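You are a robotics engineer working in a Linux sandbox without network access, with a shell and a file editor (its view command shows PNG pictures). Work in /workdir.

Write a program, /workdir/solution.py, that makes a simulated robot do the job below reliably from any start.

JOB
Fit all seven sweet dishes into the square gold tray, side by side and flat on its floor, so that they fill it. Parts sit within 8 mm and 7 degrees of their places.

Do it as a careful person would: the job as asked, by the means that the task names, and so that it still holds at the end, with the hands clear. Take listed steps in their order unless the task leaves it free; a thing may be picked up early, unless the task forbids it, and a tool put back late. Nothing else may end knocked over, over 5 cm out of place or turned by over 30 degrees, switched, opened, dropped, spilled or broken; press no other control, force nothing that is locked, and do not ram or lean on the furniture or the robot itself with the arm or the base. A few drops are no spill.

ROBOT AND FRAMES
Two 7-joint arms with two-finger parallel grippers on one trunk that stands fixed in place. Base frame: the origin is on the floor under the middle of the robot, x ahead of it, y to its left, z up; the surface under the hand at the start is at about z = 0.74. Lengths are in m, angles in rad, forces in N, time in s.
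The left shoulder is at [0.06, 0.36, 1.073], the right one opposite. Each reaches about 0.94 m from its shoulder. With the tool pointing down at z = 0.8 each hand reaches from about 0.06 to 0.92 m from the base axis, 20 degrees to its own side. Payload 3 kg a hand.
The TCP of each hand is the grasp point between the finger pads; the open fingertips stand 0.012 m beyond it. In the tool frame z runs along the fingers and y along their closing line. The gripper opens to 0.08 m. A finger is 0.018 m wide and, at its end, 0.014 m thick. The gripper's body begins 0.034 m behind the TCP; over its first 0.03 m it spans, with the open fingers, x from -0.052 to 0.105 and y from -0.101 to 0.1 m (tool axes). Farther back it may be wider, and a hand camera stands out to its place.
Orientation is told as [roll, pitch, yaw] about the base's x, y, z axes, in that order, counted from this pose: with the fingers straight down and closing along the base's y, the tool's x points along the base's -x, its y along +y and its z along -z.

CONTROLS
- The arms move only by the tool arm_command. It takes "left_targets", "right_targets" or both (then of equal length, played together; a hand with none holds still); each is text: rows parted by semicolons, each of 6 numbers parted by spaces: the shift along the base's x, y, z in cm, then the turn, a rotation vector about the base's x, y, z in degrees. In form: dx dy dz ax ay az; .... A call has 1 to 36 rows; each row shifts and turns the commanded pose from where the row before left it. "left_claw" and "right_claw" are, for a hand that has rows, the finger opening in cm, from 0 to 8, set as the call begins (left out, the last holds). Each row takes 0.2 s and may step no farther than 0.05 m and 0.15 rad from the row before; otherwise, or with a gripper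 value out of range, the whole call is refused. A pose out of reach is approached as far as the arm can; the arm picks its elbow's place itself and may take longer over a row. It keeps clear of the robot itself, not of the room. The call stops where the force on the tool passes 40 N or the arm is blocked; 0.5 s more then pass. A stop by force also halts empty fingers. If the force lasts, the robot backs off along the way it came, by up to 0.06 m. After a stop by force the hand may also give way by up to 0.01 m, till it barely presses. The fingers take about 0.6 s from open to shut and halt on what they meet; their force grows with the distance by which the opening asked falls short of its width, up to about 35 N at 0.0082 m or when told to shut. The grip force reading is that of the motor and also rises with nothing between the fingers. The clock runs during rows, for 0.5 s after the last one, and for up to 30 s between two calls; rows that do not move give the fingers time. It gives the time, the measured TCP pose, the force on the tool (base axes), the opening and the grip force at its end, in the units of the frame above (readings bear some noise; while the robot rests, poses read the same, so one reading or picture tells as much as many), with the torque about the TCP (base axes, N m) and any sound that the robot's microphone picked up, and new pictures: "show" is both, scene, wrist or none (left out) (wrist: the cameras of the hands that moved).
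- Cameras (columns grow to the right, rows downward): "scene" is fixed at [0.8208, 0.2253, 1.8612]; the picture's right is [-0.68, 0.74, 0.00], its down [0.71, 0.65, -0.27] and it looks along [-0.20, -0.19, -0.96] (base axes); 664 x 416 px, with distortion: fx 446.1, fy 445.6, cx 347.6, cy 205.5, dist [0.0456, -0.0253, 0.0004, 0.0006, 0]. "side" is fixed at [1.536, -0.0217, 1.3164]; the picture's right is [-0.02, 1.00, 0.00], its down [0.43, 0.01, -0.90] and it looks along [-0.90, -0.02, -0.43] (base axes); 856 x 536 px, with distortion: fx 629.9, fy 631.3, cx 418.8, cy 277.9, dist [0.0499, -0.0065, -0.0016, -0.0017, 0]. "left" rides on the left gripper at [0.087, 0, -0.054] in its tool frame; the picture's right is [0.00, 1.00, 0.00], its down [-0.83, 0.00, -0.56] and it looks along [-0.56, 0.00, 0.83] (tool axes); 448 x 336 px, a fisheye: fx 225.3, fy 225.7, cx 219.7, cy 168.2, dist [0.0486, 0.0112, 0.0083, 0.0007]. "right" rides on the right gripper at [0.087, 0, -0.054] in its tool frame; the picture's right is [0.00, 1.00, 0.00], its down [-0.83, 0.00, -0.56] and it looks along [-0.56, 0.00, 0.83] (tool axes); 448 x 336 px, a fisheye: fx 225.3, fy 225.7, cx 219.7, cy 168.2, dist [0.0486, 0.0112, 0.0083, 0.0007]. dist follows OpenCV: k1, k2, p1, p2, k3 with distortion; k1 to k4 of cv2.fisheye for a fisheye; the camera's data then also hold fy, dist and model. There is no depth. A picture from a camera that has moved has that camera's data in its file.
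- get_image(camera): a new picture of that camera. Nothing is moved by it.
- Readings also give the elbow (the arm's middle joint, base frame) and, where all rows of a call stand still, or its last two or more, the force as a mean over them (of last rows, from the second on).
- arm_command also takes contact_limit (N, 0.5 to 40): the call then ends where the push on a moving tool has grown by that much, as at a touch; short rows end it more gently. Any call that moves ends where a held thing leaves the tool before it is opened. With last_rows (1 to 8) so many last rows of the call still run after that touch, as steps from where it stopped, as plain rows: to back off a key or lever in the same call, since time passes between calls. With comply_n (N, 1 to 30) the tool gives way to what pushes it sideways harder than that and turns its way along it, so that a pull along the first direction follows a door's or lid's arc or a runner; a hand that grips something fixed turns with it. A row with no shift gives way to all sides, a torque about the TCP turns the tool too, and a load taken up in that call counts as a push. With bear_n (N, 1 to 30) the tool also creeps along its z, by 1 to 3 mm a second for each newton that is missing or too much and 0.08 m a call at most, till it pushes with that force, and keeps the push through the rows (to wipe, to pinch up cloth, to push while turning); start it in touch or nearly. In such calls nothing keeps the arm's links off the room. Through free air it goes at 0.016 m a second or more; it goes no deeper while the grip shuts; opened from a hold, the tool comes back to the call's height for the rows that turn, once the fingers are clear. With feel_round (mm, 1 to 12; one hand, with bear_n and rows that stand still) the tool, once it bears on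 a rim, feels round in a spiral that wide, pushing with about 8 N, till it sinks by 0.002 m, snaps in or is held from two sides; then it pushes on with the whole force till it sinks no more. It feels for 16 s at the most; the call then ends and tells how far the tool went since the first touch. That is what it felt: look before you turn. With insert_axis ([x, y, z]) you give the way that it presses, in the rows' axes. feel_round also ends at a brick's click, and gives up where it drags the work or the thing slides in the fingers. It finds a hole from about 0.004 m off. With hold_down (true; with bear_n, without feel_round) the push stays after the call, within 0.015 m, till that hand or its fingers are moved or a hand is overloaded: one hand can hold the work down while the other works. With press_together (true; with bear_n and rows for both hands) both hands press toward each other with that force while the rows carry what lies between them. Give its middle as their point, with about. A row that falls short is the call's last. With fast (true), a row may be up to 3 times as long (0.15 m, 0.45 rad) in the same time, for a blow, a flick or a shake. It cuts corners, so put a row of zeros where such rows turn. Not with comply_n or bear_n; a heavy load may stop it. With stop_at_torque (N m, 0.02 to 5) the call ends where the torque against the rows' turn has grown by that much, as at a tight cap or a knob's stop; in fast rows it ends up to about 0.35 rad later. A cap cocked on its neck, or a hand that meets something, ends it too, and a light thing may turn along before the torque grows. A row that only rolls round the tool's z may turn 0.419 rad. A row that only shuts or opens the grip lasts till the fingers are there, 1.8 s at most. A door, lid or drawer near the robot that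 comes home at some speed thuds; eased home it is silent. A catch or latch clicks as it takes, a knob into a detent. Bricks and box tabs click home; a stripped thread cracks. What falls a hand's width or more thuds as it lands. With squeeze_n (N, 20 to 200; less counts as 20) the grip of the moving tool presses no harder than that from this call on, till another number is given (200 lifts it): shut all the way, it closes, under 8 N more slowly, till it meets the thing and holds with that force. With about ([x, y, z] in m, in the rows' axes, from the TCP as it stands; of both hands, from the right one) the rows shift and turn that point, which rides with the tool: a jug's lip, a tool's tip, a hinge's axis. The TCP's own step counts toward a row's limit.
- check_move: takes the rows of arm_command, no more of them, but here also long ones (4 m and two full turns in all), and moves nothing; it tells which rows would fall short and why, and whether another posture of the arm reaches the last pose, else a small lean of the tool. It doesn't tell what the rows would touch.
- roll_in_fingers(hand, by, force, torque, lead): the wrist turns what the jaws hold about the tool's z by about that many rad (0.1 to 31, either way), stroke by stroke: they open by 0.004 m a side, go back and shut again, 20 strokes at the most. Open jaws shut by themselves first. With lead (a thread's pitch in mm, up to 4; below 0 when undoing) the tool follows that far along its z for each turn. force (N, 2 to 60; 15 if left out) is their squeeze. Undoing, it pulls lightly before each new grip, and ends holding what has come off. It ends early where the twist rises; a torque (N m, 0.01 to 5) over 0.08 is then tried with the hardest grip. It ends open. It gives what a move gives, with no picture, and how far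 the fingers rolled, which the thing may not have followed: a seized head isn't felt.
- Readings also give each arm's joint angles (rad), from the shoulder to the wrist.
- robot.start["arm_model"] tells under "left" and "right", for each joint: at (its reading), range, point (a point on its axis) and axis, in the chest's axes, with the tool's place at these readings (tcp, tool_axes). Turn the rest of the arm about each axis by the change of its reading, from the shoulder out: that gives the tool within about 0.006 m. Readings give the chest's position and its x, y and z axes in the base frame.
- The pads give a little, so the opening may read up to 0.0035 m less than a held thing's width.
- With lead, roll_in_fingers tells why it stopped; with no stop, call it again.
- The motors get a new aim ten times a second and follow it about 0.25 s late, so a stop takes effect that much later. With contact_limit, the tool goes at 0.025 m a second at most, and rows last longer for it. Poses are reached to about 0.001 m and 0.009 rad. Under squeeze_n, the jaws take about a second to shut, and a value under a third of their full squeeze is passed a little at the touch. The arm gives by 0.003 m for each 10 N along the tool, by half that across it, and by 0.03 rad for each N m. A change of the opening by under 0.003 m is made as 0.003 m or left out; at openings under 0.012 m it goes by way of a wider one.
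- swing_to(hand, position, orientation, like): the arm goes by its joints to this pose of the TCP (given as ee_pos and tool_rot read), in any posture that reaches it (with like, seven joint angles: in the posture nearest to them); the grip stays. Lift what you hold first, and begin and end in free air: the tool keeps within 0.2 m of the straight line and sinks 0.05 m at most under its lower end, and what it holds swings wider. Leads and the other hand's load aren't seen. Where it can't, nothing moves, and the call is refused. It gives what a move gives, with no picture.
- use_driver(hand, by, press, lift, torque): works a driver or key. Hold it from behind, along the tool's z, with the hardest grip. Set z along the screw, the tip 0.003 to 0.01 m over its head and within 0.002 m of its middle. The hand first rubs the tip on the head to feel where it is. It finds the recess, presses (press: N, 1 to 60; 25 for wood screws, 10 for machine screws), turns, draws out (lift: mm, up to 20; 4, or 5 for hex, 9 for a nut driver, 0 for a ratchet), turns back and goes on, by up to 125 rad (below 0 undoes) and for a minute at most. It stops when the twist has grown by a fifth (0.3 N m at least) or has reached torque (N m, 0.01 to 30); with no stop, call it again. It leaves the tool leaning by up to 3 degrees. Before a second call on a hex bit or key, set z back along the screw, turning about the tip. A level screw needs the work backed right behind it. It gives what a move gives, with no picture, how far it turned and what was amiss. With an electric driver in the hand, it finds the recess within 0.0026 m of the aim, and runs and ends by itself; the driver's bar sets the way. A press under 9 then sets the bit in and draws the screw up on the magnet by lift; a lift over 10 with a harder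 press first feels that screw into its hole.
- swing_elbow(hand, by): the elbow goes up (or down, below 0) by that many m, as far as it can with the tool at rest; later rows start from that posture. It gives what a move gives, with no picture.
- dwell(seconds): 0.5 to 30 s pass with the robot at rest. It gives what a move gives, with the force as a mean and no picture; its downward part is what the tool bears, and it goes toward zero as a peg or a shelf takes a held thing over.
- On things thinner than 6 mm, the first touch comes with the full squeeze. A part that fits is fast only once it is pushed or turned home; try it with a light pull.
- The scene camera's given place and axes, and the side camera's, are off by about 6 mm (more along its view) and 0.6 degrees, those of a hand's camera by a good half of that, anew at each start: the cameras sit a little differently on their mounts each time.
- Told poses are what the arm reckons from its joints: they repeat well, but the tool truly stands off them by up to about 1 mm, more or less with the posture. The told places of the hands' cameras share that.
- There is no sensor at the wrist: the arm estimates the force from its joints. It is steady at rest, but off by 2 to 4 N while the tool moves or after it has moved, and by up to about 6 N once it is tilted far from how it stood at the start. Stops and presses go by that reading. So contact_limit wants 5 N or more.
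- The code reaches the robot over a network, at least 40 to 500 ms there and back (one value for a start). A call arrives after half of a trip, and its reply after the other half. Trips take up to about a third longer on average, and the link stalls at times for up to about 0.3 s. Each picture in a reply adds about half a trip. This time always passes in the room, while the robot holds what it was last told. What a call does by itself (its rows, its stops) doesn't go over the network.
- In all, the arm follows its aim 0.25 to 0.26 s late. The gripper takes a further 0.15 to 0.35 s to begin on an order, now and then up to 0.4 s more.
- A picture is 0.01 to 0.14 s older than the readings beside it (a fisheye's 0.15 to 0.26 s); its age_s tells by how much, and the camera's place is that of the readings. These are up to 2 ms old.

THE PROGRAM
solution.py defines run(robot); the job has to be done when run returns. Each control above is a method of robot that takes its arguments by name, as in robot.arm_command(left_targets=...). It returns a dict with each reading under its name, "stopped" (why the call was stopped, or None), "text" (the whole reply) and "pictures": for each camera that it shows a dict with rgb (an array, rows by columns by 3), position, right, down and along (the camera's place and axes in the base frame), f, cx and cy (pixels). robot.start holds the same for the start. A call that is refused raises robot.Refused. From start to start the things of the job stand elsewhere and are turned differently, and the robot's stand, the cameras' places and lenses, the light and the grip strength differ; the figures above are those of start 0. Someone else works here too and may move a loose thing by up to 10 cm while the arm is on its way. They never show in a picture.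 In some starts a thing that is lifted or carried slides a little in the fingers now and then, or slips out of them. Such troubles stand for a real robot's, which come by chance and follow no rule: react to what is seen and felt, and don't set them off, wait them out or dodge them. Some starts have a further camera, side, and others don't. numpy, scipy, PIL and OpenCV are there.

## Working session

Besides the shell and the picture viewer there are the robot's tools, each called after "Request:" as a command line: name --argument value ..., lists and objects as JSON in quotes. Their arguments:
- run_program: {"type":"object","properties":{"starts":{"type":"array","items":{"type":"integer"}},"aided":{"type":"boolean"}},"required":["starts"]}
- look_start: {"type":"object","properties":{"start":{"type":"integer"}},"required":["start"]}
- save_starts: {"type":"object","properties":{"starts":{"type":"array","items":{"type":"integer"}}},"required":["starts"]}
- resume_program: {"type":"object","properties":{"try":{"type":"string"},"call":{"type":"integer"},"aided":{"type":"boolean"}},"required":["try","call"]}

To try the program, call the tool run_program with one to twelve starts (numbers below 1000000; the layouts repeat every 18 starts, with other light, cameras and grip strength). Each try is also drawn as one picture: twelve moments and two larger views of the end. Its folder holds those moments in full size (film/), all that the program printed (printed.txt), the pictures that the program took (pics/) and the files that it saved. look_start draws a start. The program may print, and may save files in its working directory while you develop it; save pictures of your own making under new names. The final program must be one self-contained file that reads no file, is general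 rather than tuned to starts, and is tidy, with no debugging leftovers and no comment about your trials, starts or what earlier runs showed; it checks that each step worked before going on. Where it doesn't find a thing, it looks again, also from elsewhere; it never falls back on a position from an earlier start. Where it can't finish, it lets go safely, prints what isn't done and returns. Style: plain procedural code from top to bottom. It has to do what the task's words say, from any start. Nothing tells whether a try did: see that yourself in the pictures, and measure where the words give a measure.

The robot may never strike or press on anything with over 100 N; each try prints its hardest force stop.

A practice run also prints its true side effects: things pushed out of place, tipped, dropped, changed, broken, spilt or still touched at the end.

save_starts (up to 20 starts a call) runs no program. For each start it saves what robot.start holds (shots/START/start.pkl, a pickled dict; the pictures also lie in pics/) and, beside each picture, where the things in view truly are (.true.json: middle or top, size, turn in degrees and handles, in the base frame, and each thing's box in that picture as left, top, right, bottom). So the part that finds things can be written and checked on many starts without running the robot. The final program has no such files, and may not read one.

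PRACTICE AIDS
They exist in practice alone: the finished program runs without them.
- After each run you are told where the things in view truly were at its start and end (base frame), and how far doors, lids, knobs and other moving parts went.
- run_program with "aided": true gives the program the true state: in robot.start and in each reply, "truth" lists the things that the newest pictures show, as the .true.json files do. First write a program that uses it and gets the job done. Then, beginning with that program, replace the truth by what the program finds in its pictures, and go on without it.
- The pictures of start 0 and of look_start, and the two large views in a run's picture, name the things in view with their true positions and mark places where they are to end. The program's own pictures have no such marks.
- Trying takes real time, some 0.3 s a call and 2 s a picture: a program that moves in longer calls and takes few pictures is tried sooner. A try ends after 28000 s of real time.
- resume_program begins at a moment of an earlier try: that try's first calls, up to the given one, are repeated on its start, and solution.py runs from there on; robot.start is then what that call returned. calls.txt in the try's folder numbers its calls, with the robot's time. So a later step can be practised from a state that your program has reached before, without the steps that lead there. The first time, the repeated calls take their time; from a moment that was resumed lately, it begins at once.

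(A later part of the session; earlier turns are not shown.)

Request:
run_program --starts '[2,3,12,17]' --aided true

```text
start 2: the program ran to its end; ended at 311 s after 197 calls; force stops 0; side effects: none; picture: runs/008_start2/film.png
truly, at the start (base frame, m): gold sweet tray middle [0.62, 0.112, 0.751], turned -89.0 degrees; large teal dish middle [0.593, 0.314, 0.767], turned -3.0 degrees; large teal dish middle [0.619, -0.117, 0.767], turned -179.0 degrees; cream dish middle [0.475, -0.27, 0.767], turned -93.0 degrees; slanted blue dish middle [0.799, -0.283, 0.767], turned -71.0 degrees; small pink dish middle [0.87, 0.313, 0.767], turned 106.0 degrees; square yellow dish middle [0.685, 0.538, 0.767], turned -28.0 degrees; small pink dish middle [0.504, 0.503, 0.767], turned -58.0 degrees
truly, at the end (base frame, m): gold sweet tray middle [0.62, 0.112, 0.751], turned -89.0 degrees; large teal dish middle [0.563, 0.112, 0.775], turned -89.0 degrees; large teal dish middle [0.619, 0.17, 0.775], turned -179.0 degrees; cream dish middle [0.705, 0.033, 0.775], turned -134.0 degrees; slanted blue dish middle [0.593, 0.027, 0.775], turned 1.0 degrees; small pink dish middle [0.704, 0.17, 0.775], turned 91.0 degrees; square yellow dish middle [0.675, 0.113, 0.775], turned -134.0 degrees; small pink dish middle [0.62, 0.083, 0.775], turned 1.0 degrees
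bring 0.9s === small seated True lost False (0.6202 0.0748 0.7483 yaw 0.7 tilt 0.0)
choose_grasp 0.0s small goals 1 {'cost': 3.71, 'hand': 'left', 'quarter': 1.0, 'pitch': 0.23, 'roll': 0.0}
  look 45 pick left t 241.2
    confirm small True 0.94 n 103 d [-0.7 -0.1 -0. ] -0.1
  move left t 243.7 FAILED err [ 1.  -0.8 22.2] 1.17 deg at [0.8789, 0.3142, 0.8087] F [-2.6, -1.0, 5.8] w 0.0317 ["stopped in row 9 (left hand): the force on the tool changed by as much as was asked; the commanded pose now lies on the row's line, as far along as the tool got"]
bring 0.1s === small seated False lost True (0.8779 0.3150 0.7405 yaw 105.9 tilt 0.0)
  look 46 views_of left t 250.0
  look 47 views_of left t 253.2
search 0.9s small True (0.8782 0.3151 0.7403 yaw 105.6 tilt 0.0) sup 0.96
choose_grasp 0.0s small goals 1 {'cost': 3.68, 'hand': 'left', 'quarter': 1.0, 'pitch': 0.23, 'roll': 0.0}
  look 48 pick left t 261.5
    confirm small False 0.01 n 104 d [0. 0. 0.] 0.0
The small dish is no longer seen where it was.
bring 0.1s === small seated False lost True (0.8782 0.3151 0.7403 yaw 105.6 tilt 0.0)
  look 49 views_of left t 267.9
  look 50 views_of left t 271.1
search 0.9s small True (0.8147 0.3183 0.7403 yaw 96.4 tilt 0.0) sup 1.00
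choose_grasp 0.1s small goals 1 {'cost': 0.5, 'hand': 'left', 'quarter': 3.0, 'pitch': 0.0, 'roll': 0.0}
  look 51 pick left t 275.2
    confirm small True 1.00 n 107 d [-0.2  0.2  0. ] 0.3
  move left t 278.5 ok err [ 0.4  0.  -0.3] 0.31 deg at [0.815, 0.3185, 0.786] F [1.1, -1.3, -0.1] w 0.0317 
  look 52 look_while_lowering left t 283.2
    grip small 1.00 n 75 starts 1 d [-0.5  0.3 -0.2] [-0.1  0.3  0. ] 
  move left t 287.7 ok err [ 0.2  0.2 -0.1] 0.21 deg at [0.7125, 0.17, 0.8257] F [0.7, 0.5, 0.0] w 0.0158 
  look 53 look_while_lowering left t 287.7
    grip small 1.00 n 76 starts 1 d [ 0.3 -0.1  0.2] [ 0.  -0.2  0.1] 
    confirm tray None 0.00 n 9 d [0. 0. 0.] -0.0
  move left t 293.5 ok err [-0.1  0.4  0.3] 0.08 deg at [0.7126, 0.17, 0.794] F [-0.3, -0.6, -1.1] w 0.0158 
  look 54 set_in_tray left t 293.5
    grip small 1.00 n 75 starts 1 d [-0.1  0.2 -0. ] [-0.  -0.1  0. ] 
stands 0.0s True [-0.   0.2]
  look 55 let_go left t 296.1
    confirm small True 0.98 n 89 d [0.2 0.  0. ] 0.0
bring 0.7s === small seated True lost False (0.7127 0.1704 0.7483 yaw 90.6 tilt 0.0)
  look 56 views_of left t 301.1
  look 57 views_of left t 303.9
  look 58 views_of left t 306.7
inspect 0.8s True
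Done: all seven dishes lie flat in the tray.
CPU 23 s

start 3: the program ran to its end; ended at 1681 s after 932 calls; force stops 0; side effects: none; picture: runs/008_start3/film.png
truly, at the start (base frame, m): gold sweet tray middle [0.539, 0.05, 0.751], turned 176.0 degrees; large teal dish middle [0.499, 0.268, 0.767], turned -6.0 degrees; large teal dish middle [0.611, -0.151, 0.767], turned -177.0 degrees; cream dish middle [0.344, -0.227, 0.767], turned -152.0 degrees; slanted blue dish middle [0.6, -0.402, 0.767], turned -16.0 degrees; small pink dish middle [0.74, 0.378, 0.767], turned 165.0 degrees; square yellow dish middle [0.585, 0.483, 0.767], turned 0.0 degrees; small pink dish middle [0.469, 0.444, 0.767], turned 126.0 degrees
truly, at the end (base frame, m): gold sweet tray middle [0.539, 0.05, 0.751], turned 176.0 degrees; large teal dish middle [0.481, 0.054, 0.775], turned -94.0 degrees; large teal dish middle [0.543, 0.105, 0.775], turned 176.0 degrees; cream dish middle [0.617, -0.036, 0.775], turned -139.0 degrees; slanted blue dish middle [0.505, -0.032, 0.775], turned 176.0 degrees; small pink dish middle [0.627, 0.097, 0.775], turned 87.0 degrees; square yellow dish middle [0.594, 0.046, 0.775], turned -139.0 degrees; small pink dish middle [0.536, 0.022, 0.775], turned -4.0 degrees
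7485 yaw -4.2 tilt 0.0) sup 0.79
  move right t 1551.2 FAILED err [ 26.7  51.2 -13.4] 5.41 deg at [0.3767, -0.2788, 1.0366] F [0.6, 1.5, -0.5] w 0.0318 ['stopped in row 8 (right hand): the arm was blocked; the commanded pose is now the measured one']
  look 355 views_of left t 1555.0
  move right t 1557.0 FAILED err [11.1 21.1 -6.5] 2.54 deg at [0.3611, -0.3089, 1.0435] F [-0.3, 0.3, -0.8] w 0.0318 ['stopped in row 3 (right hand): the arm was blocked (forearm on something outside); the commanded pose is now the measured one']
  look 356 views_of left t 1560.0
  look 357 views_of left t 1564.1
The small dish is not seen flat in its slot.
inspect 0.8s False
  look 358 views_of left t 1568.7
  look 359 views_of left t 1572.0
search 1.0s small False (0.5365 0.0147 0.7485 yaw -4.1 tilt 0.0) sup 0.00
  look 360 views_of left t 1577.0
  look 361 views_of left t 1580.3
  look 362 views_of left t 1583.6
search 16.9s small False (0.5365 0.0147 0.7485 yaw -4.1 tilt 0.0) sup 0.09
  move right t 1621.7 FAILED err [ 22.4  45.  -13.2] 2.42 deg at [0.3724, -0.285, 1.0368] F [0.0, 0.5, -1.9] w 0.0318 ['stopped in row 8 (right hand): the arm was blocked; the commanded pose is now the measured one']
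  look 371 views_of left t 1625.9
  move right t 1627.1 FAILED err [ 9.5 18.7 -5. ] 0.92 deg at [0.3595, -0.3113, 1.045] F [0.3, -0.4, -1.7] w 0.0318 ['stopped in row 3 (right hand): the arm was blocked; the commanded pose is now the measured one']
  look 372 views_of left t 1630.3
  move right t 1632.1 FAILED err [ 7.8 14.6 -4.8] 0.93 deg at [0.3578, -0.3154, 1.0452] F [-0.1, 0.0, 0.2] w 0.0318 ['stopped in row 2 (right hand): the arm was blocked; the commanded pose is now the measured one']
  look 373 views_of left t 1635.2
search 3.2s small True (0.5362 0.0142 0.7485 yaw -4.2 tilt 0.0) sup 0.75
  move right t 1664.6 FAILED err [ 23.   46.2 -13.8] 5.24 deg at [0.373, -0.2838, 1.0362] F [-0.3, 0.7, -1.3] w 0.0318 ['stopped in row 8 (right hand): the arm was blocked; the commanded pose is now the measured one']
  look 382 views_of left t 1668.3
  move right t 1670.8 FAILED err [ 3.3  7.7 -3.7] 0.74 deg at [0.3533, -0.3223, 1.0463] F [-0.1, 0.4, -0.5] w 0.0318 ['stopped in row 4 (right hand): the arm was blocked (forearm on something outside); the commanded pose is now the measured one']
  look 383 views_of left t 1673.5
  look 384 views_of left t 1676.5
The small dish is not seen flat in its slot.
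inspect 0.8s False
Not done: these dishes are not in their places: small
CPU 314 s

start 12: the program ran to its end; ended at 1129 s after 588 calls; force stops 1, the hardest at 40 N; side effects: none; picture: runs/008_start12/film.png
truly, at the start (base frame, m): gold sweet tray middle [0.639, 0.047, 0.751], turned -174.0 degrees; large teal dish middle [0.656, 0.256, 0.767], turned 2.0 degrees; large teal dish middle [0.641, -0.173, 0.767], turned -2.0 degrees; cream dish middle [0.59, -0.362, 0.767], turned 73.0 degrees; slanted blue dish middle [0.874, -0.167, 0.767], turned -131.0 degrees; small pink dish middle [0.799, 0.372, 0.767], turned 102.0 degrees; square yellow dish middle [0.537, 0.52, 0.767], turned -41.0 degrees; small pink dish middle [0.544, 0.362, 0.767], turned -3.0 degrees
truly, at the end (base frame, m): gold sweet tray middle [0.639, 0.047, 0.751], turned -174.0 degrees; large teal dish middle [0.635, 0.104, 0.775], turned -174.0 degrees; large teal dish middle [0.582, 0.043, 0.775], turned -84.0 degrees; cream dish middle [0.732, -0.024, 0.775], turned -129.0 degrees; slanted blue dish middle [0.619, -0.039, 0.775], turned -174.0 degrees; small pink dish middle [0.799, 0.372, 0.767], turned 102.0 degrees; square yellow dish middle [0.695, 0.052, 0.775], turned -129.0 degrees; small pink dish middle [0.642, 0.019, 0.775], turned 6.0 degrees
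  0. ] -0.0
The small dish is not seen flat in its slot.
inspect 0.7s False
  look 163 views_of left t 917.8
  look 164 views_of left t 921.7
search 0.9s small False (0.6435 0.0106 0.7476 yaw 6.2 tilt 0.0) sup 0.00
  look 165 views_of left t 927.2
  look 166 views_of left t 931.1
  look 167 views_of left t 935.0
search 2.6s small True (0.2565 -0.2020 0.7396 yaw -45.5 tilt 0.0) sup 0.75
  check: right hand would fall short: row 2, 4 (row 2: joint 4 at its end (1 is at the shoulder); short by 0.009 m and 0.017 rad; another posture of the arm reaches the last pose)
  move right t 969.3 FAILED err [ 9.8 21.4 -7.3] 1.14 deg at [0.3598, -0.3086, 1.0427] F [-0.9, 0.1, -0.6] w 0.0319 ['stopped in row 9 (right hand): the arm was blocked; the commanded pose is now the measured one']
choose_grasp 0.2s small goals 1 {'cost': 0.34, 'hand': 'left', 'quarter': 3.0, 'pitch': 0.0, 'roll': 0.0}
  look 176 pick left t 977.9
    confirm small False 0.19 n 108 d [0. 0. 0.] 0.0
The small dish is no longer seen where it was.
bring 0.2s === small seated False lost True (0.2565 -0.2020 0.7396 yaw -45.5 tilt 0.0)
  look 177 views_of right t 988.1
  look 178 views_of right t 992.0
search 1.0s small False (0.2565 -0.2020 0.7396 yaw -45.5 tilt 0.0) sup 0.00
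  look 179 views_of right t 997.9
  look 180 views_of right t 1001.8
  look 181 views_of right t 1005.7
search 2.6s small True (0.2565 -0.2000 0.7396 yaw -45.2 tilt 0.0) sup 0.77
  check: right hand would fall short: row 2, 3, 4 (row 2: the arm would meet the robot's body; short by 0.024 m and 0.07 rad; another posture of the arm reaches the last pose)
choose_grasp 0.1s small goals 1 {'cost': 0.34, 'hand': 'left', 'quarter': 3.0, 'pitch': 0.0, 'roll': 0.0}
  look 190 pick left t 1049.2
    confirm small False 0.30 n 108 d [0. 0. 0.] -0.0
The small dish is no longer seen where it was.
bring 0.2s === small seated False lost True (0.2565 -0.2000 0.7396 yaw -45.2 tilt 0.0)
  look 191 views_of right t 1059.4
  look 192 views_of right t 1063.3
search 0.9s small False (0.2565 -0.2000 0.7396 yaw -45.2 tilt 0.0) sup 0.00
  look 193 views_of right t 1068.9
  look 194 views_of right t 1072.8
  look 195 views_of right t 1076.7
search 2.3s small True (0.2565 -0.2000 0.7396 yaw -45.5 tilt 0.0) sup 0.68
  look 204 views_of left t 1116.7
  look 205 views_of left t 1120.2
  look 206 views_of left t 1123.7
    confirm tray True 0.66 n 674 d [ 0.  -0.1  0. ] -0.0
inspect 0.5s True
Not done: these dishes are not in their places: small, small
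CPU 68 s

start 17: the program ran to its end; ended at 470 s after 247 calls; force stops 0; side effects: none; picture: runs/008_start17/film.png
truly, at the start (base frame, m): gold sweet tray middle [0.633, 0.101, 0.751], turned -82.0 degrees; large teal dish middle [0.691, 0.307, 0.767], turned -2.0 degrees; large teal dish middle [0.596, -0.133, 0.767], turned 171.0 degrees; cream dish middle [0.631, -0.349, 0.767], turned 74.0 degrees; slanted blue dish middle [0.862, -0.148, 0.767], turned -7.0 degrees; small pink dish middle [0.798, 0.458, 0.767], turned -1.0 degrees; square yellow dish middle [0.625, 0.508, 0.767], turned 142.0 degrees; small pink dish middle [0.487, 0.443, 0.767], turned 130.0 degrees
truly, at the end (base frame, m): gold sweet tray middle [0.633, 0.101, 0.751], turned -82.0 degrees; large teal dish middle [0.625, 0.157, 0.775], turned -172.0 degrees; large teal dish middle [0.577, 0.093, 0.775], turned -82.0 degrees; cream dish middle [0.726, 0.031, 0.775], turned -127.0 degrees; slanted blue dish middle [0.616, 0.014, 0.775], turned 9.0 degrees; small pink dish middle [0.798, 0.458, 0.767], turned -1.0 degrees; square yellow dish middle [0.688, 0.109, 0.775], turned 53.0 degrees; small pink dish middle [0.709, 0.168, 0.775], turned 98.0 degrees
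.00 n 108 d [ 0.2 -0.7 -0. ] 0.0
  move left t 402.2 FAILED err [ 1.5  0.2 18.5] 1.11 deg at [0.7999, 0.4492, 0.8035] F [-0.5, 0.6, 2.6] w 0.0317 ["stopped in row 10 (left hand): the force on the tool changed by as much as was asked; the commanded pose now lies on the row's line, as far along as the tool got"]
bring 0.1s === small seated False lost True (0.7984 0.4490 0.7390 yaw -0.6 tilt 0.0)
  look 61 views_of left t 407.7
  look 62 views_of left t 411.5
search 0.9s small True (0.7982 0.4496 0.7390 yaw -0.6 tilt 0.0) sup 0.98
choose_grasp 0.1s small goals 1 {'cost': 0.41, 'hand': 'left', 'quarter': 3.0, 'pitch': 0.0, 'roll': 0.0}
  look 63 pick left t 419.6
    confirm small True 1.00 n 108 d [-0.1 -0.5 -0. ] -0.1
  move left t 422.4 FAILED err [ 0.3  0.4 19. ] 0.95 deg at [0.7984, 0.4495, 0.804] F [0.7, -0.5, 1.2] w 0.0317 ["stopped in row 8 (left hand): the force on the tool changed by as much as was asked; the commanded pose now lies on the row's line, as far along as the tool got"]
bring 0.1s === small seated False lost True (0.7981 0.4491 0.7390 yaw -0.7 tilt 0.0)
  look 64 views_of left t 428.1
  look 65 views_of left t 431.9
search 1.0s small True (0.7982 0.4498 0.7390 yaw -0.6 tilt 0.0) sup 1.00
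choose_grasp 0.1s small goals 1 {'cost': 0.41, 'hand': 'left', 'quarter': 3.0, 'pitch': 0.0, 'roll': 0.0}
  look 66 pick left t 440.1
    confirm small True 1.00 n 108 d [-0.2 -0.6 -0. ] -0.1
  move left t 443.1 FAILED err [ 1.7  0.2 18.8] 0.96 deg at [0.7998, 0.4495, 0.8038] F [-0.1, -0.2, 2.7] w 0.0317 ["stopped in row 9 (left hand): the force on the tool changed by as much as was asked; the commanded pose now lies on the row's line, as far along as the tool got"]
bring 0.1s === small seated False lost True (0.7981 0.4493 0.7390 yaw -0.6 tilt 0.0)
  look 67 views_of left t 448.6
  look 68 views_of left t 452.4
search 1.0s small True (0.7984 0.4497 0.7390 yaw -0.6 tilt 0.0) sup 0.99
  look 69 views_of left t 458.3
  look 70 views_of left t 461.7
  look 71 views_of left t 465.1
    confirm tray True 0.90 n 471 d [-0.6  3.2 -0. ] 0.0
    confirm large True 1.00 n 479 d [ 0.8 -2.6 -0. ] 0.1
    confirm large True 0.94 n 522 d [ 0.8 -2.4  0. ] -0.1
    confirm medium True 0.97 n 393 d [ 0.6 -1.2 -0. ] -0.3
    confirm slanted True 1.00 n 349 d [ 0.7 -1.7 -0. ] 0.1
    confirm square True 0.90 n 419 d [ 0.9 -1.8  0. ] 0.2
    confirm small True 0.97 n 268 d [ 0.6 -2.4  0. ] -0.2
inspect 0.6s True
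Not done: these dishes are not in their places: small
CPU 30 s
```

```bash
ls /workdir/runs
```

```text
002_start0
003_start0
004_start0
005_start0
006_start0
007_start0
008_start12
008_start17
008_start2
008_start3
```

```bash
cd /workdir && grep -v "^  look\|confirm\| grip \|^stands" runs/008_start17/printed.txt | cut -c1-260 | head -60; echo; grep -n "FAILED\|SLID\|slipped\|no longer\|check" runs/008_start3/printed.txt | cut -c1-260 | head -20; echo;  grep -n "FAILED\|SLID\|slipped\|no longer\|check" runs/008_start12/printed.txt | cut -c1-260 | head -30
```

```text
survey 8.0s True table 0.7390 mounts {'left': [1.1, 0.99, 0.78, 0.2, -0.39, 0.45], 'right': [-1.53, 0.14, 6.17, -0.21, -0.19, 0.18]} obstacles 207
   tray (0.6330 0.1007 0.7390 yaw 8.2 tilt 0.0) like 0.98 sup 0.00
   large (0.5977 -0.1155 0.7388 yaw 171.2 tilt 0.0) like 0.97 sup 0.95
   large (0.6907 0.2903 0.7389 yaw -1.6 tilt 0.0) like 0.90 sup 0.96
   slanted (0.8618 -0.1480 0.7390 yaw 172.3 tilt 0.0) like 0.87 sup 0.96
   medium (0.6421 -0.3519 0.7388 yaw 74.0 tilt 0.0) like 0.94 sup 0.86
   small (0.4927 0.4480 0.7391 yaw 130.3 tilt 0.0) like 0.82 sup 0.96
   small (0.7982 0.4500 0.7391 yaw -0.8 tilt 0.0) like 0.77 sup 0.97
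   square (0.6247 0.5083 0.7393 yaw 51.5 tilt 0.0) like 0.98 sup 0.75
choose_slots 3.8s 
choose_grasp 0.1s large goals 1 {'cost': 0.42, 'hand': 'right', 'quarter': 2.0, 'pitch': 0.0, 'roll': 0.0}
  move right t 83.2 ok err [-0.  -0.2  0.3] 0.18 deg at [0.5982, -0.1153, 0.7851] F [0.7, -0.9, -0.3] w 0.0322 
  move right t 96.0 ok err [ 0.1 -0.  -0.2] 0.08 deg at [0.5596, 0.0902, 0.8249] F [0.6, -1.7, -1.9] w 0.0158 
  move right t 102.8 ok err [0.1 0.1 0.4] 0.22 deg at [0.5597, 0.0905, 0.7935] F [0.1, -0.3, -1.7] w 0.0158 
bring 1.1s === large seated True lost False (0.5593 0.0913 0.7470 yaw -81.6 tilt 0.0)
choose_grasp 0.1s large goals 1 {'cost': 0.54, 'hand': 'left', 'quarter': 0.0, 'pitch': 0.0, 'roll': 0.0}
  move left t 121.4 ok err [-0.4 -0.   0.5] 0.12 deg at [0.6907, 0.2905, 0.7854] F [1.7, -0.5, 0.6] w 0.0326 
  move left t 135.5 ok err [ 0.1 -0.6 -0.1] 0.32 deg at [0.622, 0.1734, 0.825] F [0.1, -0.4, -1.6] w 0.0158 
  move left t 142.0 ok err [ 0.2 -0.   0.4] 0.17 deg at [0.6224, 0.1739, 0.7935] F [1.0, 1.9, -0.8] w 0.0158 
bring 1.0s === large seated True lost False (0.6223 0.1740 0.7470 yaw -172.0 tilt 0.0)
choose_grasp 0.1s medium goals 1 {'cost': 2.8, 'hand': 'right', 'quarter': 3.0, 'pitch': 0.0, 'roll': 0.0}
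  move right t 161.7 ok err [ 0.2  0.1 -0. ] 0.16 deg at [0.643, -0.3515, 0.7848] F [0.1, -0.8, 0.1] w 0.0319 
  move right t 175.4 ok err [ 0.5 -0.1  0.3] 0.27 deg at [0.7171, 0.0387, 0.8256] F [-0.1, -1.0, -1.4] w 0.0158 
  move right t 182.3 ok err [0.1 0.4 0.7] 0.16 deg at [0.7155, 0.0394, 0.7935] F [0.1, -3.0, 1.0] w 0.0158 
bring 1.0s === medium seated True lost False (0.7158 0.0385 0.7470 yaw -126.8 tilt 0.0)
choose_grasp 0.0s slanted goals 1 {'cost': 4.04, 'hand': 'right', 'quarter': 2.0, 'pitch': -0.33, 'roll': 0.0}
  move right t 199.0 ok err [ 0.1  0.  -0.1] 0.28 deg at [0.8627, -0.1476, 0.7849] F [1.0, -0.4, -0.4] w 0.0319 
  move right t 209.9 ok err [-0.2  0.1 -0.3] 0.24 deg at [0.6157, 0.0141, 0.825] F [0.2, 0.1, -1.9] w 0.0158 
  move right t 216.6 ok err [-0.2  0.2  0.7] 0.22 deg at [0.6158, 0.0141, 0.7935] F [-0.5, -1.2, 0.6] w 0.0158 
bring 0.7s === slanted seated True lost False (0.6162 0.0142 0.7470 yaw -171.5 tilt 0.0)
choose_grasp 0.1s square goals 1 {'cost': 0.44, 'hand': 'left', 'quarter': 0.0, 'pitch': 0.0, 'roll': 0.0}
  move left t 234.4 ok err [ 0.1  0.2 -0.1] 0.35 deg at [0.6249, 0.5082, 0.7852] F [0.6, 0.5, 1.5] w 0.0319 
  move left t 246.3 ok err [ 0.5  0.1 -0.1] 0.36 deg at [0.6885, 0.109, 0.8258] F [0.3, 0.1, 0.8] w 0.0158 
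  move left t 252.9 ok err [ 0.2 -0.1  0.3] 0.26 deg at [0.6883, 0.1085, 0.7938] F [0.5, -0.8, 1.1] w 0.0158 
bring 0.8s === square seated True lost False (0.6885 0.1087 0.7470 yaw -37.4 tilt 0.0)
choose_grasp 0.1s small goals 1 {'cost': 0.3, 'hand': 'left', 'quarter': 2.0, 'pitch': 0.0, 'roll': 0.0}
  move left t 267.3 ok err [-0.2  0.3  0.5] 0.29 deg at [0.4928, 0.4479, 0.7856] F [0.4, 0.6, 0.1] w 0.0319 
  move left t 278.8 ok err [ 0.1  0.1 -0. ] 0.25 deg at [0.7174, 0.1688, 0.8254] F [1.6, 0.9, -0.4] w 0.0157 
  move left t 285.4 ok err [0.1 0.4 0.7] 0.10 deg at [0.7173, 0.1684, 0.7934] F [0.5, 1.0, 2.1] w 0.0157 
bring 0.8s === small seated True lost False (0.7171 0.1681 0.7470 yaw 98.0 tilt 0.0)
choose_grasp 0.1s small goals 1 {'cost': 0.41, 'hand': 'left', 'quarter': 3.0, 'pitch': 0.0, 'roll': 0.0}
  move left t 298.7 FAILED err [ 2.7  0.2 17.6] 2.08 deg at [0.8009, 0.4492, 0.8027] F [1.0, 1.4, 1.7] w 0.0317 ["stopped in row 10 (left hand): the force on the tool changed by as much as was asked; the commanded pose now lies on the row's line, as far along 
bring 0.1s === small seated False lost True (0.7982 0.4490 0.7391 yaw -0.6 tilt 0.0)
search 1.2s small True (0.7983 0.4496 0.7390 yaw -0.6 tilt 0.0) sup 1.00
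choose_grasp 0.1s small goals 1 {'cost': 0.41, 'hand': 'left', 'quarter': 3.0, 'pitch': 0.0, 'roll': 0.0}
  move left t 319.5 FAILED err [ 1.6 -0.  18.2] 1.44 deg at [0.7996, 0.4492, 0.8032] F [-6.6, 0.6, 7.1] w 0.0317 ["stopped in row 9 (left hand): the force on the tool changed by as much as was asked; the commanded pose now lies on the row's line, as far along 
bring 0.1s === small seated False lost True (0.7980 0.4492 0.7390 yaw -0.5 tilt 0.0)
search 1.1s small True (0.7983 0.4497 0.7390 yaw -0.5 tilt 0.0) sup 0.98
choose_grasp 0.1s small goals 1 {'cost': 0.41, 'hand': 'left', 'quarter': 3.0, 'pitch': 0.0, 'roll': 0.0}
  move left t 339.9 FAILED err [ 0.4  0.8 19.2] 0.70 deg at [0.7985, 0.4497, 0.8042] F [-3.0, 0.0, 5.4] w 0.0317 ["stopped in row 8 (left hand): the force on the tool changed by as much as was asked; the commanded pose now lies on the row's line, as far along 
bring 0.1s === small seated False lost True (0.7981 0.4489 0.7390 yaw -0.7 tilt 0.0)
search 1.2s small True (0.7983 0.4497 0.7390 yaw -0.5 tilt 0.0) sup 0.98
choose_grasp 0.1s small goals 1 {'cost': 0.41, 'hand': 'left', 'quarter': 3.0, 'pitch': 0.0, 'roll': 0.0}
  move left t 360.9 FAILED err [ 3.5  0.6 17.5] 2.01 deg at [0.8019, 0.4499, 0.8025] F [1.0, -0.4, 0.7] w 0.0317 ["stopped in row 10 (left hand): the force on the tool changed by as much as was asked; the commanded pose now lies on the row's line, as far along
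bring 0.1s === small seated False lost True (0.7984 0.4493 0.7390 yaw -0.6 tilt 0.0)
search 1.2s small True (0.7982 0.4498 0.7390 yaw -0.5 tilt 0.0) sup 0.99
choose_grasp 0.1s small goals 1 {'cost': 0.41, 'hand': 'left', 'quarter': 3.0, 'pitch': 0.0, 'roll': 0.0}
  move left t 381.3 FAILED err [ 0.5  0.6 19.5] 0.42 deg at [0.7987, 0.4497, 0.8045] F [0.4, 0.6, 1.1] w 0.0317 ["stopped in row 7 (left hand): the force on the tool changed by as much as was asked; the commanded pose now lies on the row's line, as far along a
bring 0.1s === small seated False lost True (0.7982 0.4491 0.7390 yaw -0.6 tilt 0.0)
search 1.2s small True (0.7982 0.4497 0.7390 yaw -0.6 tilt 0.0) sup 1.00

15:The large dish is no longer seen where it was.
25:    grip large 0.99 n 229 starts 1 d [0.3 0.7 1.3] [ 0.1 -2.3  0. ] SLID
60:    grip medium 1.00 n 84 starts 1 d [ 0.5  0.4 -2.2] [-0.4  0.1 -0. ] SLID
87:  move right t 199.4 FAILED err [0.5 0.5 0.5] 0.15 deg at [0.5051, -0.0316, 0.7948] F [0.8, -0.2, 1.0] w 0.0158 ["stopped in row 19 (right hand): the force on the tool changed by as much as was asked; the commanded pose now lies on the row's line, as far al
254:  move right t 902.8 FAILED err [17.1 34.6 -9.9] 2.16 deg at [0.3671, -0.2954, 1.0401] F [-0.3, -0.1, -1.3] w 0.0318 ['stopped in row 9 (right hand): the arm was blocked; the commanded pose is now the measured one']
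256:  move right t 908.8 FAILED err [17.  33.3 -9.5] 2.14 deg at [0.367, -0.2967, 1.0405] F [0.5, 1.2, -1.5] w 0.0318 ['stopped in row 2 (right hand): the arm was blocked; the commanded pose is now the measured one']
260:  move right t 944.7 FAILED err [ 30.6  61.7 -15.6] 6.88 deg at [0.3806, -0.2683, 1.0344] F [1.1, 0.3, -1.2] w 0.0318 ['stopped in row 8 (right hand): the arm was blocked (forearm on something outside); the commanded pose is now the measured one']
262:  move right t 950.4 FAILED err [ 22.3  44.  -12.4] 5.34 deg at [0.3723, -0.286, 1.0376] F [0.0, 0.8, -1.1] w 0.0318 ['stopped in row 2 (right hand): the arm was blocked; the commanded pose is now the measured one']
264:  move right t 954.5 FAILED err [ 6.6 10.9 -3.1] 1.34 deg at [0.3566, -0.3191, 1.0469] F [-0.5, 0.2, -1.0] w 0.0318 ['stopped in row 3 (right hand): the arm was blocked; the commanded pose is now the measured one']
268:  move right t 959.0 FAILED err [ 4.1  9.3 -3.7] 1.33 deg at [0.3541, -0.3207, 1.0463] F [1.4, 0.5, 0.5] w 0.0318 ['stopped in row 2 (right hand): the arm was blocked; the commanded pose is now the measured one']
270:  move right t 964.6 FAILED err [ 3.2  7.1 -3.5] 1.23 deg at [0.3532, -0.3229, 1.0465] F [0.5, -0.3, -1.6] w 0.0318 ['stopped in row 2 (right hand): the arm was blocked; the commanded pose is now the measured one']
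277:  move right t 1016.7 FAILED err [16.6 35.  -9.6] 1.92 deg at [0.3666, -0.295, 1.0404] F [1.0, 1.1, -0.9] w 0.0318 ['stopped in row 9 (right hand): the arm was blocked; the commanded pose is now the measured one']
279:  move right t 1022.6 FAILED err [13.7 32.9 -9.6] 2.05 deg at [0.3637, -0.2971, 1.0404] F [-0.3, 0.1, -1.0] w 0.0318 ['stopped in row 2 (right hand): the arm was blocked (forearm on something outside); the commanded pose is now the measured one']
281:  move right t 1027.0 FAILED err [ 1.9  4.5 -1.2] 0.35 deg at [0.3519, -0.3255, 1.0488] F [0.6, 1.6, -1.0] w 0.0318 ['stopped in row 3 (right hand): the arm was blocked; the commanded pose is now the measured one']
283:  move left t 1042.9 FAILED err [ 112.6 -225.7  -51.4] 23.32 deg at [0.4626, 0.1943, 0.9986] F [0.0, 0.9, -1.2] w 0.0317 ['stopped in row 3 (right hand): the arm was blocked (forearm on something outside); the commanded pose is now the measured one']
285:  move right t 1059.4 FAILED err [ 30.4  60.9 -16. ] 6.43 deg at [0.3804, -0.2691, 1.034] F [0.5, 1.1, 0.3] w 0.0318 ['stopped in row 8 (right hand): the arm was blocked; the commanded pose is now the measured one']
287:  move right t 1065.0 FAILED err [ 22.4  44.8 -13.6] 4.98 deg at [0.3724, -0.2852, 1.0364] F [0.1, 0.3, -0.3] w 0.0318 ['stopped in row 2 (right hand): the arm was blocked; the commanded pose is now the measured one']
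289:  move right t 1069.8 FAILED err [11.4 21.8 -7.5] 2.16 deg at [0.3614, -0.3082, 1.0425] F [-1.5, -0.6, -1.5] w 0.0318 ['stopped in row 3 (right hand): the arm was blocked; the commanded pose is now the measured one']
300:  move right t 1132.4 FAILED err [ 20.2  42.3 -12. ] 2.20 deg at [0.3702, -0.2877, 1.038] F [-0.6, 0.0, -1.3] w 0.0318 ['stopped in row 9 (right hand): the arm was blocked; the commanded pose is now the measured one']
302:  move right t 1138.6 FAILED err [ 6.5 15.2 -5.2] 0.87 deg at [0.3565, -0.3148, 1.0448] F [-0.6, 0.8, 0.3] w 0.0318 ['stopped in row 3 (right hand): the arm was blocked; the commanded pose is now the measured one']

36:    grip large 0.93 n 214 starts 1 d [ 0.2 -0.  -0.7] [-0.2 -2.2  0.3] SLID
39:    grip large 1.00 n 150 starts 1 d [-0.2  0.  -0. ] [ 0.2  1.6 -0.3] SLID
69:The large dish is no longer seen in its place in the tray.
146:  move left t 324.9 FAILED err [ 0.6  0.4 19.8] 0.46 deg at [0.8072, 0.3735, 0.8054] F [0.0, -1.3, 2.1] w 0.0319 ["stopped in row 7 (left hand): the force on the tool changed by as much as was asked; the commanded pose now lies on the row's line, as far al
155:  move left t 345.4 FAILED err [ 4.5 -0.6 17.1] 2.45 deg at [0.8113, 0.3726, 0.8027] F [1.5, -1.1, 1.2] w 0.0319 ['stopped in row 11 (left hand): the force on the tool passed its limit at 40 N (the readings are from after the stop); the commanded pose is n
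164:  move left t 366.0 FAILED err [ 5.1  0.  16.3] 2.91 deg at [0.812, 0.3731, 0.8019] F [-0.7, -0.3, 2.9] w 0.0319 ["stopped in row 12 (left hand): the force on the tool changed by as much as was asked; the commanded pose now lies on the row's line, as far a
173:  move left t 386.7 FAILED err [ 3.3 -0.2 17. ] 2.16 deg at [0.8101, 0.3731, 0.8026] F [-3.3, -0.3, 5.0] w 0.0319 ["stopped in row 11 (left hand): the force on the tool changed by as much as was asked; the commanded pose now lies on the row's line, as far 
182:  move left t 406.9 FAILED err [ 3.2  0.2 16.9] 2.09 deg at [0.81, 0.3737, 0.8025] F [0.6, -2.2, 2.4] w 0.0319 ["stopped in row 10 (left hand): the force on the tool changed by as much as was asked; the commanded pose now lies on the row's line, as far alo
191:  move left t 426.9 FAILED err [ 0.4  0.7 18.7] 0.88 deg at [0.8071, 0.3742, 0.8043] F [1.1, -2.5, 1.9] w 0.0319 ["stopped in row 8 (left hand): the force on the tool changed by as much as was asked; the commanded pose now lies on the row's line, as far al
200:  move left t 446.5 FAILED err [ 0.6 -0.1 18.8] 0.82 deg at [0.8074, 0.3728, 0.8044] F [0.9, -1.6, 2.2] w 0.0319 ["stopped in row 9 (left hand): the force on the tool changed by as much as was asked; the commanded pose now lies on the row's line, as far al
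209:  move left t 466.3 FAILED err [ 1.1  0.4 19.2] 0.61 deg at [0.8078, 0.3739, 0.8048] F [-1.3, -0.3, 2.8] w 0.0319 ["stopped in row 8 (left hand): the force on the tool changed by as much as was asked; the commanded pose now lies on the row's line, as far a
226:  check: right hand would fall short: row 2, 3, 4 (row 2: the arm would meet the robot's body; short by 0.024 m and 0.07 rad; another posture of the arm reaches the last pose)
227:  move right t 545.5 FAILED err [ 16.4  34.7 -10.3] 2.05 deg at [0.3664, -0.2953, 1.0397] F [0.5, 0.2, 0.5] w 0.0319 ['stopped in row 9 (right hand): the arm was blocked; the commanded pose is now the measured one']
228:  check: left hand would fall short: row 6, 7, 8 (row 6: the arm would meet the other arm; short by 0.16 m and 0.314 rad; another posture of the arm reaches the last pose)
229:  check: right hand would fall short: row 3, 4, 5 (row 3: joint 2, 4 at its end (1 is at the shoulder); short by 0.026 m and 0.279 rad; another posture of the arm reaches the last pose)
233:The small dish is no longer seen where it was.
242:  check: right hand would fall short: row 2, 3, 4 (row 2: the arm would meet the robot's body; short by 0.024 m and 0.07 rad; another posture of the arm reaches the last pose)
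246:The small dish is no longer seen where it was.
255:  check: right hand would fall short: row 2, 3, 4 (row 2: the arm would meet the robot's body; short by 0.024 m and 0.07 rad; another posture of the arm reaches the last pose)
259:The small dish is no longer seen where it was.
268:  check: right hand would fall short: row 2, 4 (row 2: joint 4 at its end (1 is at the shoulder); short by 0.009 m and 0.017 rad; another posture of the arm reaches the last pose)
272:The small dish is no longer seen where it was.
281:  check: right hand would fall short: row 2, 4 (row 2: joint 4 at its end (1 is at the shoulder); short by 0.009 m and 0.017 rad; another posture of the arm reaches the last pose)
285:The small dish is no longer seen where it was.
307:  check: right hand would fall short: row 2, 4 (row 2: joint 4 at its end (1 is at the shoulder); short by 0.009 m and 0.017 rad; another posture of the arm reaches the last pose)
308:  move right t 969.3 FAILED err [ 9.8 21.4 -7.3] 1.14 deg at [0.3598, -0.3086, 1.0427] F [-0.9, 0.1, -0.6] w 0.0319 ['stopped in row 9 (right hand): the arm was blocked; the commanded pose is now the measured one']
312:The small dish is no longer seen where it was.
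321:  check: right hand would fall short: row 2, 3, 4 (row 2: the arm would meet the robot's body; short by 0.024 m and 0.07 rad; another posture of the arm reaches the last pose)
325:The small dish is no longer seen where it was.
```

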